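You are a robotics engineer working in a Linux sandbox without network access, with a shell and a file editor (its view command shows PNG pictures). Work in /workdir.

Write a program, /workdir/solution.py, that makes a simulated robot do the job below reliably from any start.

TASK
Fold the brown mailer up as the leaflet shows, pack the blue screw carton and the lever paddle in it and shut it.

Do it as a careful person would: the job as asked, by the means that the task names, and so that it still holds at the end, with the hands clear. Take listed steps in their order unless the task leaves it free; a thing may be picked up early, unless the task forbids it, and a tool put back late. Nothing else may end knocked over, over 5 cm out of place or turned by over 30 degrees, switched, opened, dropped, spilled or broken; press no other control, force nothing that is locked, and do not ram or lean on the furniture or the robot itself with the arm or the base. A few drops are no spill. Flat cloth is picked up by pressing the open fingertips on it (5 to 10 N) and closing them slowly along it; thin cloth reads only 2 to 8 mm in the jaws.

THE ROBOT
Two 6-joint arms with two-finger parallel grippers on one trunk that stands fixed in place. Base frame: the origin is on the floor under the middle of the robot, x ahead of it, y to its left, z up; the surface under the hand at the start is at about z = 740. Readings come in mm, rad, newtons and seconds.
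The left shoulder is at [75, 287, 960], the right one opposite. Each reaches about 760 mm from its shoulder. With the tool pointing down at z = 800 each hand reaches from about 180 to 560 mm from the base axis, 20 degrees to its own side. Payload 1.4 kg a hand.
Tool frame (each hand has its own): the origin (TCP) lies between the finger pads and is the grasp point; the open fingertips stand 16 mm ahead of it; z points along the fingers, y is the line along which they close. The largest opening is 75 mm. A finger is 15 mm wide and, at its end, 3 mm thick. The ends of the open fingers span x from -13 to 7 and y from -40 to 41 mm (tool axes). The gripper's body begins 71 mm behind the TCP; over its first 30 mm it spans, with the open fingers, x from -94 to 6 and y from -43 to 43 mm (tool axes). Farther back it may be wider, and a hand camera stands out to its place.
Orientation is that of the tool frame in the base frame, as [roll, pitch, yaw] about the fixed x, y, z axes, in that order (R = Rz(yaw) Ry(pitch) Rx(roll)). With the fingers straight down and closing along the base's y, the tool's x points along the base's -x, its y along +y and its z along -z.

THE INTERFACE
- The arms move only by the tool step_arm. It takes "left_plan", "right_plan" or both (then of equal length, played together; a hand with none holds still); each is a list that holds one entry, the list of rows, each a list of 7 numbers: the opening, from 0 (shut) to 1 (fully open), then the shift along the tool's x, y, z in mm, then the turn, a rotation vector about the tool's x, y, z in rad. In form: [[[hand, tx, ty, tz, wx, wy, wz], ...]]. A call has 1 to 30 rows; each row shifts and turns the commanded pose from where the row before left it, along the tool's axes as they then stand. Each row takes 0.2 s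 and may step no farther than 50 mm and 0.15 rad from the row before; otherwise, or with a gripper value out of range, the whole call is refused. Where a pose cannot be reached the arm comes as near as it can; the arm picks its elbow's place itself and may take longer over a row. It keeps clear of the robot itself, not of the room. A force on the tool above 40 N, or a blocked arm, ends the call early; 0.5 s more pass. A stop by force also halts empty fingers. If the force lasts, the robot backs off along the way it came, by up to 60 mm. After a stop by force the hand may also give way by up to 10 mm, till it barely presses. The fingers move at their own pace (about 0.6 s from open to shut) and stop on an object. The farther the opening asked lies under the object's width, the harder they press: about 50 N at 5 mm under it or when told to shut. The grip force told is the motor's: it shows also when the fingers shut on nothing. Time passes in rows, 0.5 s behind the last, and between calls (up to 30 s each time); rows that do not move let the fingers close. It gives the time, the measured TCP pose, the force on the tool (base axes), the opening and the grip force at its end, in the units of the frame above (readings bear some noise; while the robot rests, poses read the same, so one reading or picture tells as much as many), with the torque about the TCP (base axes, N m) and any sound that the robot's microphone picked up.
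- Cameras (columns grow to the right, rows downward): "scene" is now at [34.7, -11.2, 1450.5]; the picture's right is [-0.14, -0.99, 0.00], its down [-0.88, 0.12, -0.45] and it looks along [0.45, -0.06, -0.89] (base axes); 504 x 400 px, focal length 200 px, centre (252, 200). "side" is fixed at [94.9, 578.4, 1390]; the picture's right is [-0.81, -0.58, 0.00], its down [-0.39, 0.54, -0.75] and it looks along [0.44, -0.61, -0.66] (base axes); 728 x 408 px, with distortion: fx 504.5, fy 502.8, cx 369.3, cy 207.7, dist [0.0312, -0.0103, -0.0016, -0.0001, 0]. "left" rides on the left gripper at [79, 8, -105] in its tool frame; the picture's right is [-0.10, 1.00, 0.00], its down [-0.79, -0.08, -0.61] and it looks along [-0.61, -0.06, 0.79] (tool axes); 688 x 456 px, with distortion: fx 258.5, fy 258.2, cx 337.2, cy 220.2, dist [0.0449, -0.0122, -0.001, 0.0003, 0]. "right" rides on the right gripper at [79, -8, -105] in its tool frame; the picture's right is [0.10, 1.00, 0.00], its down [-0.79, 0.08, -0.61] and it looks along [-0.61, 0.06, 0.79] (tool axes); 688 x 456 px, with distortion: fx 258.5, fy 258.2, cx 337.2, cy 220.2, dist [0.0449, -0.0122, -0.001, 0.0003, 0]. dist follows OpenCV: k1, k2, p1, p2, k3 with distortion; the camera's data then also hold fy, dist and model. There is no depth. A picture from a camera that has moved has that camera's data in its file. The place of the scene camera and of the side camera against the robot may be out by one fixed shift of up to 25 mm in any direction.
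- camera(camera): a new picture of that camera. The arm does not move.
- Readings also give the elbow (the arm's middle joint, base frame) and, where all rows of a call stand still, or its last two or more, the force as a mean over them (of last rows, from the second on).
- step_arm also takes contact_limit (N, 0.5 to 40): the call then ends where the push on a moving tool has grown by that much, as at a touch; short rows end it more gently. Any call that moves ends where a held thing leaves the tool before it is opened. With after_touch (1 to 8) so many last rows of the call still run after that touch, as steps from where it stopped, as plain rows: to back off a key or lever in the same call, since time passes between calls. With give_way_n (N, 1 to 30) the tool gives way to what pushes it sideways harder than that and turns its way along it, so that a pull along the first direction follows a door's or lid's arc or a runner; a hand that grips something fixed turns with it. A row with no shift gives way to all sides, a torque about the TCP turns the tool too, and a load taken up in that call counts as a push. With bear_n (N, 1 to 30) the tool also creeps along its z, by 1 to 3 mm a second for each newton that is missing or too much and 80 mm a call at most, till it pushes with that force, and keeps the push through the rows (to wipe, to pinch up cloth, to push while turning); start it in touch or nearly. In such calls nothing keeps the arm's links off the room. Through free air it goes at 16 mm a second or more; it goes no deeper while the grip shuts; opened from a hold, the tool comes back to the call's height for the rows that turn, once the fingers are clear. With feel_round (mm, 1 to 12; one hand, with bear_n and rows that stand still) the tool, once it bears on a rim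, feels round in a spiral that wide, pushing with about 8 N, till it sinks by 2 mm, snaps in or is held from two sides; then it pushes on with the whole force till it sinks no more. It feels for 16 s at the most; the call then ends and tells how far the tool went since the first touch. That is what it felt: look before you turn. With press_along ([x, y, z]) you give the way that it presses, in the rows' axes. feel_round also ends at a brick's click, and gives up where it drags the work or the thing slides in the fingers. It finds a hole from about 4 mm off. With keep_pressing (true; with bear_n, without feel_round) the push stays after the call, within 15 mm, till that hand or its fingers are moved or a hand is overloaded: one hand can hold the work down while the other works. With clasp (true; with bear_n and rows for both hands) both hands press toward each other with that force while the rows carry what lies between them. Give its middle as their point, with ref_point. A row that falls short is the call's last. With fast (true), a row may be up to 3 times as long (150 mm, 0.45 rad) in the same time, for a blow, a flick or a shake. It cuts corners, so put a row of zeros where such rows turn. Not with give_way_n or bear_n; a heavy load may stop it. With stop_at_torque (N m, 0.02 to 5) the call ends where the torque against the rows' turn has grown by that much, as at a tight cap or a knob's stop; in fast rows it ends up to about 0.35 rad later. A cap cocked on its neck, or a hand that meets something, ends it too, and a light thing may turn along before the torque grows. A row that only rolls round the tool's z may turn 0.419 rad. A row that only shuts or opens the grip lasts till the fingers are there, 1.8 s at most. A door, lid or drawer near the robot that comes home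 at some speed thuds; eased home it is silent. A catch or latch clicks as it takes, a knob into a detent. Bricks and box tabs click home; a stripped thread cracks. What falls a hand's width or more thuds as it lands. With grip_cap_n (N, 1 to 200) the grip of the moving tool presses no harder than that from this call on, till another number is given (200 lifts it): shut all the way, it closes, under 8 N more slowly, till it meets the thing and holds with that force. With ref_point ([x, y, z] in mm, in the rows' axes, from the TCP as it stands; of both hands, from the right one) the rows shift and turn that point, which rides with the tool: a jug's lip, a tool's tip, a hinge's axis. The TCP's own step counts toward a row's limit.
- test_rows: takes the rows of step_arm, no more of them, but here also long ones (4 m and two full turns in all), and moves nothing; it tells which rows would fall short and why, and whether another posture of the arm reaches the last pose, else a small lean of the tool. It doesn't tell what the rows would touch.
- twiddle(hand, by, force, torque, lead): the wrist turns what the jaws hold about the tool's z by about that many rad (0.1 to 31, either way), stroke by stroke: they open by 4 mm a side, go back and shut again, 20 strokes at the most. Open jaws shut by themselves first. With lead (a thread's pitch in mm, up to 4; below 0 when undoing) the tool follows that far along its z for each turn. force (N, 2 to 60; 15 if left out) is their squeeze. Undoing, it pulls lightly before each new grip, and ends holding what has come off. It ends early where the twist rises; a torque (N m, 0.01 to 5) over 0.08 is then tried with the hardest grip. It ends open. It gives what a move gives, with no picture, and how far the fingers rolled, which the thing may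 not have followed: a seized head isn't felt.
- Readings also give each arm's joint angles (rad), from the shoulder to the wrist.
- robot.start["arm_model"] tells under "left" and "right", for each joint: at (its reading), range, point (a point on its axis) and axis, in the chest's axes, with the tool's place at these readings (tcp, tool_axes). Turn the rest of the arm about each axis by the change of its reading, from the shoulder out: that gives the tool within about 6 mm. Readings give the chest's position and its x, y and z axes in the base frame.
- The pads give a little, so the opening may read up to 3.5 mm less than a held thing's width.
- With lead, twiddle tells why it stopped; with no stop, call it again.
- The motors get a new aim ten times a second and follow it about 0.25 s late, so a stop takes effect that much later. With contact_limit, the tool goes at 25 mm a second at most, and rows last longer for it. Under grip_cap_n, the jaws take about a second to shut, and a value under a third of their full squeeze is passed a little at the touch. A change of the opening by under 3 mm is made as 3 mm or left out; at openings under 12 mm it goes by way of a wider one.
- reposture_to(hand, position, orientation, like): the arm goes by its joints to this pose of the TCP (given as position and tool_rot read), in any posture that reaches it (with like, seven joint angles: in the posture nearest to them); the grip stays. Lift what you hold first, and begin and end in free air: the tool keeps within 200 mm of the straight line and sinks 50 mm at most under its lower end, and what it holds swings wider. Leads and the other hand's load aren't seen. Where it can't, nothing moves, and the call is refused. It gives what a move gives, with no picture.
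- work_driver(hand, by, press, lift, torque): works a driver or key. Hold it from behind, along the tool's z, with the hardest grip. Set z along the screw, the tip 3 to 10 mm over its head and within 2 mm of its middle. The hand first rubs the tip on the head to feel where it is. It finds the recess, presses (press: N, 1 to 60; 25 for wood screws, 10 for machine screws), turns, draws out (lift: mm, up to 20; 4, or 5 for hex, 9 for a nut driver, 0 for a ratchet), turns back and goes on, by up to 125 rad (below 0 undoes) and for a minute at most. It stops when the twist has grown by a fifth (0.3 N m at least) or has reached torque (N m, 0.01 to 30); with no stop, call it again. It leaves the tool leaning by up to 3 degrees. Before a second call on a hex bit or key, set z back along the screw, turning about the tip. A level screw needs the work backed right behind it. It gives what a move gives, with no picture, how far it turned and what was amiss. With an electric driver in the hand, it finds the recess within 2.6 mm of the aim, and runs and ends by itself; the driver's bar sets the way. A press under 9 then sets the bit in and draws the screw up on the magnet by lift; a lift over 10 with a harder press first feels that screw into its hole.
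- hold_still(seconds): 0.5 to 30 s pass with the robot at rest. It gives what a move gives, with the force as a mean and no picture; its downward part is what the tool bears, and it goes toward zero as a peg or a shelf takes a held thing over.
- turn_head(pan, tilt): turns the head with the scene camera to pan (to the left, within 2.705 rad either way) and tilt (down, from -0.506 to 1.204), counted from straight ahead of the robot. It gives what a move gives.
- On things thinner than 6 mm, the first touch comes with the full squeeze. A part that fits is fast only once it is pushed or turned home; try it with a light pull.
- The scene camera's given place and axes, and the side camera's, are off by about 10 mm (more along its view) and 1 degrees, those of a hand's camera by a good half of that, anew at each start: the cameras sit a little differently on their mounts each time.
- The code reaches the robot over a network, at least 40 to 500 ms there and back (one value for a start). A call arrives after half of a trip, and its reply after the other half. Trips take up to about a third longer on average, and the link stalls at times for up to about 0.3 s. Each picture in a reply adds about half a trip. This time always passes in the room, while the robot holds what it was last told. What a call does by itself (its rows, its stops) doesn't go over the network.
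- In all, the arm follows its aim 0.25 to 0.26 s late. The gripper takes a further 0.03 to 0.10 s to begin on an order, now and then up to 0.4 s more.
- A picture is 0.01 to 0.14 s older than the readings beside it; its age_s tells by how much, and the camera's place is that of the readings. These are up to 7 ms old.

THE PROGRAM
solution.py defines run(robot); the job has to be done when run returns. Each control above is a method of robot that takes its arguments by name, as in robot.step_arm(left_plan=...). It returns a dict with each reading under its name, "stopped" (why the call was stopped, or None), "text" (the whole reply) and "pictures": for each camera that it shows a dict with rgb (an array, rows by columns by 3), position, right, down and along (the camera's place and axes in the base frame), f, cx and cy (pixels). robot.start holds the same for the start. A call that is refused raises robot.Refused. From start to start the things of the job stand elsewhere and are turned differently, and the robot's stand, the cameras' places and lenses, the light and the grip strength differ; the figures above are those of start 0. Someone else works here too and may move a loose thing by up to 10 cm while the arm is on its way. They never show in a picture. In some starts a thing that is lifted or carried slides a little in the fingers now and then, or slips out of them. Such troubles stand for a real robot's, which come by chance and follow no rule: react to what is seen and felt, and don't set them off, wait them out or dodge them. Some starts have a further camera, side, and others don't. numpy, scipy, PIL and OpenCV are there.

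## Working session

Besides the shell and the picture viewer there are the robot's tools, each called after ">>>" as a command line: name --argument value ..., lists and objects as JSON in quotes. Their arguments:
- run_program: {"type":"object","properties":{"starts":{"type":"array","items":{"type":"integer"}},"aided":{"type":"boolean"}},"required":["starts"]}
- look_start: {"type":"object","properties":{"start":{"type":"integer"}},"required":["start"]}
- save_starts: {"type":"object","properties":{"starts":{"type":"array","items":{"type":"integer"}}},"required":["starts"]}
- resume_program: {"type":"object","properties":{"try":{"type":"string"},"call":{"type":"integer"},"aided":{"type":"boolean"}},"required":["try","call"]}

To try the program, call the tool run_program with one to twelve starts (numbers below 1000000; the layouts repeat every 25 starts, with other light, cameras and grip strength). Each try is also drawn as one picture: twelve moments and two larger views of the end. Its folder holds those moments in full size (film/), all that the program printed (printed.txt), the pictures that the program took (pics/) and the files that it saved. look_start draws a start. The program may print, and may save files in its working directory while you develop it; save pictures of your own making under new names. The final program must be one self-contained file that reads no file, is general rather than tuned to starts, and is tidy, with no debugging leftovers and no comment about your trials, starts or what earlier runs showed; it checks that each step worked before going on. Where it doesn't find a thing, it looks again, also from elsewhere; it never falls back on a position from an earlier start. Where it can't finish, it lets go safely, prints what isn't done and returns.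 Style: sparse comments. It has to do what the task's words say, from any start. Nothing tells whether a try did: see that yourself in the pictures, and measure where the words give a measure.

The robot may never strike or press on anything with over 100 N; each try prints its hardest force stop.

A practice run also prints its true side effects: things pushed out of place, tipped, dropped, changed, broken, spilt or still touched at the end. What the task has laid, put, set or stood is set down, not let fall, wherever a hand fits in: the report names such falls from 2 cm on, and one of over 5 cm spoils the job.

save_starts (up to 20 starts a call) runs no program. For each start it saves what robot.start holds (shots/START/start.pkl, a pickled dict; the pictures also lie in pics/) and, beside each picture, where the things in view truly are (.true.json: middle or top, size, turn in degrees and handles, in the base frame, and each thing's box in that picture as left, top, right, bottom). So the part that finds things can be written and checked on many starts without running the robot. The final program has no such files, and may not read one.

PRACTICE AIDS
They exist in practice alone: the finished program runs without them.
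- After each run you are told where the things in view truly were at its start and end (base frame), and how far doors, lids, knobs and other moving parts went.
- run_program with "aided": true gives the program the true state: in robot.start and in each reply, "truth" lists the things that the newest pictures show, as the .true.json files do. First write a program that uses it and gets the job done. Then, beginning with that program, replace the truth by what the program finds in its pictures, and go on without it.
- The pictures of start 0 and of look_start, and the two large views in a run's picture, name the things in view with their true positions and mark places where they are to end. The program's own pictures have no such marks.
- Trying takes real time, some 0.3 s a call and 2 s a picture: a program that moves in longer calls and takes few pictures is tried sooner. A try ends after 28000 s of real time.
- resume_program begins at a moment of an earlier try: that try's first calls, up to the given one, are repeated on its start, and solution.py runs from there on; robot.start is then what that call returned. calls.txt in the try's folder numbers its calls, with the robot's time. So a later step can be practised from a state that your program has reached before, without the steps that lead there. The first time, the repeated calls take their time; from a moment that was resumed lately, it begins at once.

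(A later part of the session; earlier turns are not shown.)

```bash
cd /workdir; ls; wc -l dev/p*_*.py dev/harness.py; cat solution.py
```

```text
chk.sh
dev
dev_076
dry.py
geo.py
l2.sh
last.sh
pics
runs
shots
solution.py
start0
summ.py
v
  432 dev/p1_core.py
  325 dev/p2_see.py
  131 dev/p3_scout.py
  130 dev/p4_hands.py
  616 dev/p5_job.py
  119 dev/harness.py
 1753 total
import sys; sys.path.insert(0,'/workdir/dev')
from harness import *
m=load(); globals().update({k:v for k,v in m.__dict__.items() if k[0]!='_'})
@guard
def run(robot):
    j=begin(robot,m); go(j)
```

```bash
cd /workdir; cat dev/p1_core.py
```

```text
"""Folds the roll-end mailer, packs the screw carton and the lever paddle, and shuts the lid."""
import re
from collections import namedtuple

import cv2
import numpy as np
from scipy.optimize import least_squares
from scipy.spatial.transform import Rotation

TABLE = 740.0
CARD = 3.0
JOINTS = [0, 1, 3, 4, 5, 6]
STIFFNESS = np.array([80, 80, 80, 10, 10, 10.0])
TIP = np.array([1.5, 0, 16.0])
BENT_ELBOW = 0.9  # with a straighter elbow the joints' friction reads as a large force
UP = np.array([0, 0, 1.0])


class Failed(Exception):
    pass


# ---------------------------------------------------------------- geometry

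def turn(v):
    return Rotation.from_rotvec(v).as_matrix()


def turn_of(R):
    return Rotation.from_matrix(R).as_rotvec()


def about(axis, degrees):
    return turn(np.radians(degrees) * np.asarray(axis, float))


def pose(p=(0, 0, 0), R=None):
    T = np.eye(4)
    T[:3, 3] = p
    if R is not None:
        T[:3, :3] = R
    return T


def inv(T):
    return pose(-T[:3, :3].T @ T[:3, 3], T[:3, :3].T)


def apply(T, P):
    return np.asarray(P, float) @ T[:3, :3].T + T[:3, 3]


def nudge(x):
    return pose(x[:3], turn(np.asarray(x[3:6]) / 1000))


def flat(x, y, yaw):
    return pose([x, y, TABLE], about(UP, yaw))


def yaw_of(T):
    return np.degrees(np.arctan2(T[1, 0], T[0, 0]))


def wrap(degrees):
    return (degrees + 180) % 360 - 180


def facing(heading=0, pitch=0, roll=0):
    """Fingers down, camera looking along heading; pitch swings them that way, roll to its left."""
    return about(UP, heading) @ about([1, 0, 0], roll) @ about([0, -1, 0], pitch) @ np.diag([-1.0, 1, -1])


def raised(T, dz):
    return pose(T[:3, 3] + dz * UP, T[:3, :3])


def between(A, B, t):
    R = A[:3, :3] @ turn(turn_of(A[:3, :3].T @ B[:3, :3]) * t)
    return pose(A[:3, 3] + (B[:3, 3] - A[:3, 3]) * t, R)


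def gap(A, B):
    return np.linalg.norm(A[:3, 3] - B[:3, 3]), np.linalg.norm(turn_of(A[:3, :3].T @ B[:3, :3]))


def unit(v):
    v = np.asarray(v, float)
    return v / (np.linalg.norm(v, axis=-1, keepdims=True) + 1e-9)


# ---------------------------------------------------------------- arms

class Arm:
    """One arm: its kinematics, its calibration and its joint friction."""

    press = 0
    SPREAD = np.array([10, 10, 8, 15, 15, 15, 20, 30, 30, 45, 35, 25, 5, 5, 8, 12, 12, 12, 2, 1.5, 1.5])
    PRIOR = np.r_[np.zeros(18), 4, 1.5, 1.5]

    def __init__(self, name, start):
        self.name, self.side = name, 1 if name == "left" else -1
        model = start["arm_model"][name]
        chest = pose(start["chest position"], np.array(start["chest axes"]).T)
        self.zero = np.array(model["at"])[JOINTS]
        self.range = np.array(model["range"])[JOINTS]
        self.points = apply(chest, np.array(model["point"])[JOINTS])
        self.axes = unit(np.array(model["axis"])[JOINTS] @ chest[:3, :3].T)
        self.home = chest @ pose(model["tcp"], Rotation.from_matrix(np.array(model["tool_axes"]).T).as_matrix())
        self.mount = inv(self.home) @ Picture(start["pictures"][name]).place
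        self.cal = self.PRIOR.copy()
        self.q, self.aim = self.zero.copy(), self.zero.copy()
        self.sent = self.home.copy()
        self.drag = {1: np.array([6, 21, 12, 19, 19, 15.0]) / 1000, -1: np.array([-6, -26, -19, -19, -19, -15.0]) / 1000}
        self.grip, self.press = 1.0, 0
        self.opening = 75.0
        self.goal = self.tip()

    def chain(self, q):
        T, axes, points = np.eye(4), [], []
        for R, p, a in zip(turn(self.axes * (q - self.zero)[:, None]), self.points, self.axes):
            axes.append(T[:3, :3] @ a)
            points.append(T[:3, :3] @ p + T[:3, 3])
            T = T @ pose(p - R @ p, R)
        return T @ self.home, np.array(axes), np.array(points)

    def jacobian(self, q, point=(0, 0, 0)):
        T, axes, points = self.chain(q)
        T = T @ pose(point)
        return T, np.vstack([np.cross(axes, T[:3, 3] - points).T, axes.T])

    def footing(self, cal):
        centre = pose([400, 0, 800])
        return centre @ nudge(cal[:6]) @ inv(centre)

    def lag(self):
        return self.aim - self.q

    def links(self, q=None, lag=None, cal=None):
        """Joint angles of the links: the readings, less the gears' play, plus the offsets."""
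        q, lag = self.q if q is None else q, self.lag() if lag is None else lag
        cal = self.cal if cal is None else cal
        return q + (cal[6:12] - np.r_[cal[18:21], 0, 0, 0] * np.tanh(lag / 0.005)) / 1000

    def tool(self, q=None, lag=None, cal=None):
        cal = self.cal if cal is None else cal
        return self.footing(cal) @ self.chain(self.links(q, lag, cal))[0]

    def tip(self):
        return self.tool() @ pose(TIP)

    def camera(self, q=None, lag=None, cal=None):
        cal = self.cal if cal is None else cal
        return self.tool(q, lag, cal) @ self.mount @ nudge(cal[12:18])

    def solve(self, T, q):
        """Link angles that put the fingertips at T, and how far they miss."""
        T = inv(self.footing(self.cal)) @ T
        limits = self.range + self.cal[6:12, None] / 1000 + [0.05, -0.05]
        limits[2, 0] = BENT_ELBOW
        weight = np.array([1, 1, 1, 200, 200, 200.0])
        for _ in range(50):
            F, J = self.jacobian(q, TIP)
            error = np.r_[T[:3, 3] - F[:3, 3], turn_of(T[:3, :3] @ F[:3, :3].T)] * weight
            if np.linalg.norm(error) < 0.05:
                break
            J = J * weight[:, None]
            step = np.linalg.solve(J.T @ J + 25 * np.eye(6), J.T @ error)
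            q = np.clip(q + step * min(1, 0.4 / np.abs(step).max()), limits[:, 0], limits[:, 1])
        return q, np.linalg.norm(error)

    def reaches(self, T):
        q, miss = self.solve(T, self.links())
        camera = (self.chain(q)[0] @ self.mount)[:3, 3]
        return miss < 1 and (camera[0] > 195 or camera[2] > 915)

    def bearing(self, spot):
        d = np.asarray(spot)[:2] - self.points[0, :2]
        return np.degrees(np.arctan2(d[1], d[0]))

    def leaning(self, spot, heading, lean=0, sway=0, room=0):
        """A pose with the fingers leant away from the shoulder, and further if the reach needs it."""
        out = about(UP, self.bearing(spot))
        for extra in range(0, 70, 3):
            T = pose(spot, out @ about([1, 0, 0], sway) @ about([0, -1, 0], lean + extra) @ out.T @ facing(heading))
            if self.reaches(T) and self.reaches(raised(T, room)):
                return T
        raise Failed(f"the {self.name} hand cannot reach {np.round(spot)}")

    def eased(self, T):
        """T, tipped away from the shoulder as far as the reach needs."""
        axis = about(UP, self.bearing(T[:3, 3])) @ [0, -1, 0]
        for extra in range(0, 70, 3):
            P = pose(T[:3, 3], about(axis, extra) @ T[:3, :3])
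            if self.reaches(raised(P, 10)):
                return P
        raise Failed(f"the {self.name} hand cannot reach {np.round(T[:3, 3])}")

    def near(self, T):
        """The reachable pose that is nearest to T."""
        return self.footing(self.cal) @ self.chain(self.solve(T, self.links())[0])[0] @ pose(TIP)

    def above(self, T, height):
        return self.eased(raised(T, TABLE + height - T[2, 3]))

    def load(self, q):
        T, J = self.jacobian(q, [-44, 0, -130])
        return np.array([1, 0.35 + 0.65 * abs(J[2, 1]) / 380, 1, 1, 1, 1])

    def strength(self, T, most=30):
        """How hard the soft joints can press down at T before the arm counts as blocked."""
        q = self.solve(T, self.links())[0]
        J = self.jacobian(q, TIP)[1]
        give = J[:3] @ (J[2] / 1000 / STIFFNESS)
        return min(most, 100 / np.linalg.norm(give))

    def aims(self, path, pushes):
        """Motor aims along a path of fingertip poses, leading each joint by its friction."""
        q = self.links()
        extreme, way, out = q.copy(), np.zeros(6), []
        slack = np.array([1.2, 1.5, 1.5, 3, 4, 6]) / 1000
        play = np.r_[self.cal[18:21], 0, 0, 0] / 1000
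        for T, push in zip(path, pushes):
            q, miss = self.solve(T, q)
            if miss > 12:
                raise Failed(f"the {self.name} hand cannot reach {np.round(T[:3, 3])}")
            moved = q - extreme
            way = np.where(np.abs(moved) > slack, np.sign(moved), way)
            extreme = np.where(moved * way > 0, q, extreme)
            ahead, behind = self.drag[1] * self.load(q) + play, self.drag[-1] * self.load(q) - play
            lead = np.where(way > 0, ahead, np.where(way < 0, behind, np.clip(self.lag(), 0.6 * behind, 0.6 * ahead)))
            if push is not None:
                lead = lead + self.jacobian(q, TIP)[1][:len(push)].T @ push / 1000 / STIFFNESS
            out.append(np.clip(q - self.cal[6:12] / 1000 + lead, self.range[:, 0] + 0.004, self.range[:, 1] - 0.004))
        self.way = way
        return out

    def learn(self, before):
        """Updates the friction from a move through free air."""
        lag = self.lag() / self.load(self.q)
        for j in range(6):
            way = int(self.way[j])
            if way and (self.q[j] - before[j]) * way > 0.004 and 0.3 < lag[j] / self.drag[way][j] < 2.2:
                self.drag[way][j] += 0.3 * (lag[j] - self.drag[way][j])


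class Rig:
    """Both arms and the cameras."""
    clicks = 0

    def __init__(self, robot):
        self.robot = robot
        self.left, self.right = Arm("left", robot.start), Arm("right", robot.start)
        self.arms = (self.left, self.right)
        self.clicks = 0

    def arm_at(self, side):
        return self.left if side > 0 else self.right

    def take(self, reply):
        for arm in self.arms:
            arm.q = np.array(reply[arm.name + "_joint angles"])[JOINTS]
            arm.opening = reply[arm.name + "_opening"]
        self.clicks += str(reply.get("heard")).count("click")
        return reply

    def send(self, aims, grips=None, carrying=False, **options):
        """Plays motor aims, one per row, for one or both arms."""
        grips = grips or {}
        rows, last, origin = {arm: [] for arm in aims}, {arm: arm.sent for arm in aims}, []
        for i in range(max(map(len, aims.values()))):
            new = {arm: arm.chain(q[min(i, len(q) - 1)])[0] for arm, q in aims.items()}
            parts = 1 + max(int(max(d / 49, a / 0.147)) for d, a in (gap(last[arm], new[arm]) for arm in aims))
            for arm in aims:
                if arm in grips:
                    arm.grip = grips[arm][min(i, len(grips[arm]) - 1)]
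                steps = [between(last[arm], new[arm], k / parts) for k in range(parts + 1)]
                for A, B in zip(steps, steps[1:]):
                    D = inv(A) @ B
                    rows[arm].append([float(v) for v in np.r_[arm.grip, D[:3, 3], turn_of(D[:3, :3])]])
            last, origin = new, origin + [i] * parts
        for k in range(0, len(origin), 30):
            reply = self.take(self.robot.step_arm(**{arm.name + "_plan": [r[k:k + 30]] for arm, r in rows.items()}, **options))
            trouble = reply["stopped"] or next((key for key in reply if "reach" in key or "short" in key), None)
            if not trouble:
                continue
            holders = [arm for arm in self.arms if arm.press and arm not in aims]
            self.resync(self.arms)
            for arm in holders:
                self.bear(arm, arm.press)
            if not ("left the tool" in trouble and not carrying or any(arm.name in trouble for arm in holders)):
                raise Failed(f"a move was cut short: {trouble} {reply.get(trouble, '')}")
            row = re.search(r"row (\d+)", trouble)
            i = origin[min(k + int(row[1]) - 1 if row else k + 29, len(origin) - 1)]
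            aims, grips = ({arm: v[min(i, len(v) - 1):] for arm, v in d.items()} for d in (aims, grips))
            return self.send(aims, grips, **options)
        for arm, q in aims.items():
            arm.sent, arm.aim = last[arm], q[-1]

    def bear(self, arm, force):
        """Presses down where the fingertips stand, and keeps that up."""
        arm.press = 0
        for share in (0.6, 1, 1):
            self.follow({arm: [arm.tip()]}, push={arm: -share * force * UP})
        arm.press = force

    def resync(self, arms):
        for arm in arms:
            arm.aim, arm.sent = arm.q.copy(), arm.chain(arm.q)[0]
            arm.goal = arm.tip()

    def follow(self, paths, push=None, grips=None, free=False, rest=1, **options):
        """Takes the fingertips along paths (a pose per row), pushing with the given forces."""
        aims, before = {}, {}
        for arm, path in paths.items():
            force = (push or {}).get(arm)
            forces = [None] * len(path) if force is None else np.broadcast_to(force, (len(path), np.shape(force)[-1]))
            aims[arm] = arm.aims(path, forces)
            aims[arm] += aims[arm][-1:] * rest
            before[arm] = arm.q
        self.send(aims, grips, **options)
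        for arm, path in paths.items():
            arm.goal = path[-1]
            if free:
                arm.learn(before[arm])

    def line(self, start, poses, step):
        path = []
        for B in poses:
            distance, angle = gap(start, B)
            count = max(1, int(np.ceil(max(distance / step, angle / min(0.13, step / 100)))))
            path += [between(start, B, (i + 1) / count) for i in range(count)]
            start = B
        return path

    def move(self, goals, step=40, free=True, exact=0, **options):
        """Straight lines through one or more poses for each arm; exact is a tolerance in mm."""
        paths = {arm: self.line(arm.goal, T if isinstance(T, list) else [T], step) for arm, T in goals.items()}
        self.follow(paths, free=free, **options)
        for _ in range(3 if exact else 0):
            off = {arm: [arm.goal] for arm in goals if gap(arm.tip(), arm.goal)[0] > exact}
            if not off:
                break
            self.trim(off)

    def travel(self, goals, **options):
        """Goes by the joints, rising on the way where the fingertips would dip."""
        paths = {}
        for arm, poses in goals.items():
            paths[arm], start = [], arm.goal
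            a = arm.solve(start, arm.links())[0]
            for end in poses if isinstance(poses, list) else [poses]:
                b = arm.solve(end, a)[0]
                distance, angle = gap(start, end)
                count = 1 + int(max(distance / 40, angle / 0.125))
                for t in np.arange(1, count) / count:
                    T = arm.footing(arm.cal) @ arm.chain(a + (b - a) * t)[0] @ pose(TIP)
                    lifted = raised(T, max(0, min(start[2, 3], end[2, 3]) - T[2, 3]))
                    paths[arm].append(lifted if arm.solve(lifted, a + (b - a) * t)[1] < 5 else T)
                paths[arm].append(end)
                a, start = b, end
        self.follow(paths, free=True, **options)

    def trim(self, arms):
        aims = {}
        for arm in arms:
            miss = arm.solve(arm.goal, arm.links())[0] - arm.links()
            fresh = arm.aims([arm.goal], [None])[0]
            onward = (miss * arm.lag() > 0) & (np.abs(arm.lag()) > 0.5 * np.abs(fresh - arm.q - miss))
            aims[arm] = [np.where(onward, arm.aim + miss, fresh)] * 2
        self.send(aims)

    def jaws(self, grips, **options):
        self.send({arm: [arm.aim] * 2 for arm in grips}, {arm: [g] for arm, g in grips.items()}, **options)

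    def look(self, arm=None):
        name = arm.name if arm else "scene"
        picture = Picture(self.robot.camera(camera=name)["pictures"][name])
        if arm:
            T, J = arm.jacobian(arm.q)
            now = picture.place @ inv(arm.mount)
            arm.q = arm.q + np.linalg.solve(J, np.r_[now[:3, 3] - T[:3, 3], turn_of(now[:3, :3] @ T[:3, :3].T)])
            picture.arm, picture.q, picture.lag, picture.place = arm, arm.q.copy(), arm.lag(), arm.camera()
        return picture


# ---------------------------------------------------------------- pictures

class Picture:
    arm = cache = small = None

    def __init__(self, data):
        self.rgb = np.asarray(data["rgb"])
        self.focal = np.array([data["f"], data.get("fy", data["f"])])
        self.centre = np.array([data["cx"], data["cy"]])
        self.dist = np.array(data.get("dist", [0] * 5), float)
        axes = Rotation.from_matrix(np.array([data["right"], data["down"], data["along"]]).T).as_matrix()
        self.place = pose(data["position"], axes)

    def project(self, P, place=None):
        T = self.place if place is None else place
        c = (np.asarray(P, float) - T[:3, 3]) @ T[:3, :3]
        x, y = (c[..., i] / np.maximum(c[..., 2], 1e-2) for i in (0, 1))
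        k1, k2, p1, p2, _ = self.dist
        r = np.minimum(x * x + y * y, 3.2)
        k = 1 + k1 * r + k2 * r * r
        xy = np.stack([x * k + 2 * p1 * x * y + p2 * (r + 2 * x * x), y * k + p1 * (r + 2 * y * y) + 2 * p2 * x * y], -1)
        return self.centre + self.focal * xy

    def sample(self, image, uv, outside=np.nan):
        uv = np.clip(uv, -1e4, 1e4).astype(np.float32)
        return cv2.remap(image, uv[..., 0], uv[..., 1], cv2.INTER_LINEAR, borderValue=(outside,) * 3)

    def channels(self):
        """Brightness, red over blue, and that ratio relative to the card's, as told from the table's."""
        if self.cache is None:
            rgb = cv2.GaussianBlur(self.rgb.astype(np.float32), (0, 0), 0.7)
            light, red = rgb.mean(2) + 8, rgb[..., 0] - rgb[..., 2]
            warmth = np.where(light > 70, red / light, np.nan)
            table = self.sample(warmth, self.project(np.mgrid[340:660:8, -560:560:8, TABLE:TABLE + 1].T[0]))
            table = table[table < 0.05]
            self.cache = light, red, red / light - 0.64 - (np.percentile(table, 35) if table.size > 50 else -0.2)
        return self.cache

    def kinds(self):
        """A small map of the picture, 1 on card and -1 on the table, and its scale."""
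        if self.small is None:
            light, _, tone = self.channels()
            kinds = ((tone > -0.22) & (light > 30)) - 1.0 * ((tone < -0.55) & (light > 60))
            zoom = 0.5 if self.arm else 1
            self.small = cv2.resize(kinds, None, fx=zoom, fy=zoom, interpolation=cv2.INTER_AREA), zoom
        return self.small
```

```bash
cd /workdir; cat dev/p4_hands.py
```

```text
# ---------------------------------------------------------------- what the hands do with card

def down(force):
    return np.array([0, 0, -float(force), 0, 0, 0])


class Fork:
    """Poses of a hand whose jaws open across a crease: u runs along the flat flap, z out of the card."""

    def __init__(self, arm, frame, way=None, pitch=0):
        self.frame, self.pitch = frame, pitch
        self.floor = CARD / 2 + 5.5 * abs(np.sin(np.radians(pitch)))
        self.way = way or (1 if wrap(yaw_of(frame) - arm.bearing(frame[:3, 3])) < 0 else -1)
        self.force = arm.strength(self(0, 0, 0, 70), 28)

    def __call__(self, u, z, lean=0, width=0, pitch=None, along=0):
        """The inner fingertip at (u, z); lean points the fingers outward."""
        a = np.radians(lean)
        spot = [u + width / 2 * np.cos(a), self.way * along, z + width / 2 * np.sin(a)]
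        return self.frame @ pose(spot, facing(90 * self.way, self.pitch if pitch is None else pitch, -self.way * lean))

    def weight(self, T, downward, inward, offset):
        """A push, in shares of the full one, that acts that far toward the inner finger."""
        force = -self.force * (downward * UP + inward * self.frame[:3, 0])
        return np.r_[force, np.cross(T[:3, 1] * self.way * offset, force)]


class Hands(Scout):
    def rise(self, arm, height=70):
        self.follow({arm: [arm.near(raised(arm.tip(), z)) for z in (0, 4, 15, 40, height)]})

    def hold(self, arm, T):
        """Pins the card to the table with the shut fingers."""
        self.travel({arm: raised(T, 70)}, grips={arm: [0]}, grip_cap_n=200)
        self.move({arm: raised(T, 7)}, step=18, free=False)
        self.follow({arm: [raised(T, h) for h in (4, 1, 0, 0)]}, push={arm: [down(f) for f in (0, 3, 7, 10)]})
        self.bear(arm, arm.strength(T))

    def release(self, arm, height=60):
        arm.press = 0
        self.follow({arm: [arm.near(raised(arm.tip(), z)) for z in (0, 6, 16, 35, height)]}, push={arm: [down(f) for f in (8, 0, 0, 0, 0)]})

    def let_go(self, arm, opening=0.35, height=70):
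        arm.press = 0
        T = arm.tip()
        self.follow({arm: [T] * 4 + [raised(T, 1)] * 2}, grips={arm: [arm.grip] * 3 + [opening]}, grip_cap_n=200)
        self.rise(arm, height=height)

    def lift(self, arm, fork, length, tops):
        """Raises a flap that lies flat: squeezes it from crease to edge and tips it up, stroke by stroke."""
        u, before = max(-8, length - 70), self.box
        self.travel({arm: raised(fork(u, fork.floor, -2.3, 75), 70)}, grips={arm: [1]}, grip_cap_n=200)
        if self.observe() > 25:
            raise Failed("the mailer has been moved")
        fork.frame = self.box @ inv(before) @ fork.frame
        note('lift', fork.pitch, fork.force)
        fork = self.plant(arm, fork, u)
        for top in tops:
            self.squeeze(arm, fork, length - u - 2)
            if DRY[0]: arm.opening = 64
            self.stroke(arm, fork, top)
        self.rise(arm, 95)

    def plant(self, arm, fork, u):
        """Stands the open fingers astride a flap with the weight on the inner one, just behind the crease."""
        T = fork(u, fork.floor, -2.3, 75)
        self.move({arm: raised(T, 6)}, step=15, free=False, exact=1.5)
        self.follow({arm: [raised(T, h) for h in (3, 0, 0)]}, push={arm: [fork.weight(T, f, 0, 0) for f in (0.05, 0.25, 0.55)]})
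        for _ in range(2):
            self.follow({arm: [arm.tip()]}, push={arm: fork.weight(T, 1, 0.1, 22)})
        return Fork(arm, arm.tip() @ inv(T) @ fork.frame @ pose([u, 0, 0]), fork.way, fork.pitch)

    def squeeze(self, arm, fork, width):
        T = fork(0, fork.floor, -2.5, width)
        self.follow({arm: [T]}, push={arm: fork.weight(T, 1, 0.14, 0.3 * width)}, grips={arm: [0]}, grip_cap_n=0.44 * fork.force, rest=3)

    def stroke(self, arm, fork, top):
        """Tips a squeezed flap up by rolling the hand over the inner finger, lets go and rolls back."""
        held = arm.opening
        path = [fork(0, fork.floor, a, held) for a in [0, 4, 9, *np.linspace(15, top, 2 + int((top - 15) / 7))]]
        self.follow({arm: path}, push={arm: [fork.weight(T, 1, 0.16, held / 2) for T in path]})
        dbg('stroke', arm, fork.frame)
        widths = np.r_[np.linspace(arm.opening, 75, 2 + int((75 - arm.opening) / 20))[1:], 75]
        path = [fork(0, fork.floor, top, w) for w in widths] + [fork(0, fork.floor, a, 75) for a in np.linspace(top, -2.3, 2 + int(top / 7))[1:]]
        self.follow({arm: path}, push={arm: [fork.weight(T, 0.85, 0, 30) for T in path]}, grips={arm: widths / 75}, grip_cap_n=200)

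    def sweep(self, arm, crease, stations, orient, stiffness, step=14, rest=1):
        """Pushes a flap round its crease; a station is (place along the crease, angle, radius).

        orient is the hand's orientation, or one for each station.
        """
        turns = [pose(R=R) for R in np.broadcast_to(orient, (len(stations), 3, 3))]
        path, pushes = [], []
        for a, b, A, B in zip(stations, stations[1:], turns, turns[1:]):
            length = max(abs(b[0] - a[0]), np.radians(abs(b[1] - a[1])) * b[2], abs(b[2] - a[2]))
            count = 1 + int(max(length / step, gap(A, B)[1] / 0.12))
            rub = 0.3 * np.clip((b[2] - a[2]) / 10, -1, 1)
            for t in np.arange(1, count + 1) / count:
                along, angle, radius = np.add(a, t * np.subtract(b, a))
                c, s = np.cos(np.radians(angle)), np.sin(np.radians(angle))
                path.append(pose(apply(crease, [radius * c, along, radius * s]), between(A, B, t)[:3, :3]))
                force = stiffness * np.clip(10 + angle, 0, 29 + 0.4 * angle) / radius * (b[1] > a[1])
                pushes.append(crease[:3, :3] @ [-s + rub * c, 0, c + rub * s] * force)
        self.follow({arm: path}, push={arm: pushes}, rest=rest)

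    def polar(self, arm, crease):
        x, _, z = apply(inv(crease), arm.tip()[:3, 3])
        return np.degrees(np.arctan2(z, x)) % 360, np.hypot(x, z)

    def flatten(self, arm, crease, goal=163):
        """Bears down on a wall that leans over the floor, so that it springs back no further than upright."""
        for share in (0.7, 1, 1, 1, 1):
            angle = np.radians(self.polar(arm, crease)[0])
            way = crease[:3, :3] @ [-np.sin(angle), 0, np.cos(angle)]
            self.follow({arm: [arm.tip()]}, push={arm: share * arm.strength(arm.tip(), 26) * way}, rest=2)
            dbg(f'flatten {np.round(self.polar(arm, crease))}', arm, crease)
            if self.polar(arm, crease)[0] > goal:
                break

    def trace(self, arm, fork, stations, step=12, **options):
        """Takes the inner fingertip through stations: a fork's six numbers, then the push along u and z."""
        rows = []
        for a, b in zip(stations, stations[1:]):
            change = np.subtract(b, a)
            count = 1 + int(max(np.abs(change[:6]) / [step, step, 7, 16, 7, step]))
            rows += [a + change * k / count for k in range(1, count + 1)]
        self.follow({arm: [fork(*row[:6]) for row in rows]}, push={arm: [fork.frame[:3, :3] @ [row[6], 0, row[7]] for row in rows]},
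                    grips={arm: [row[3] / 75 for row in rows]}, **options)
```

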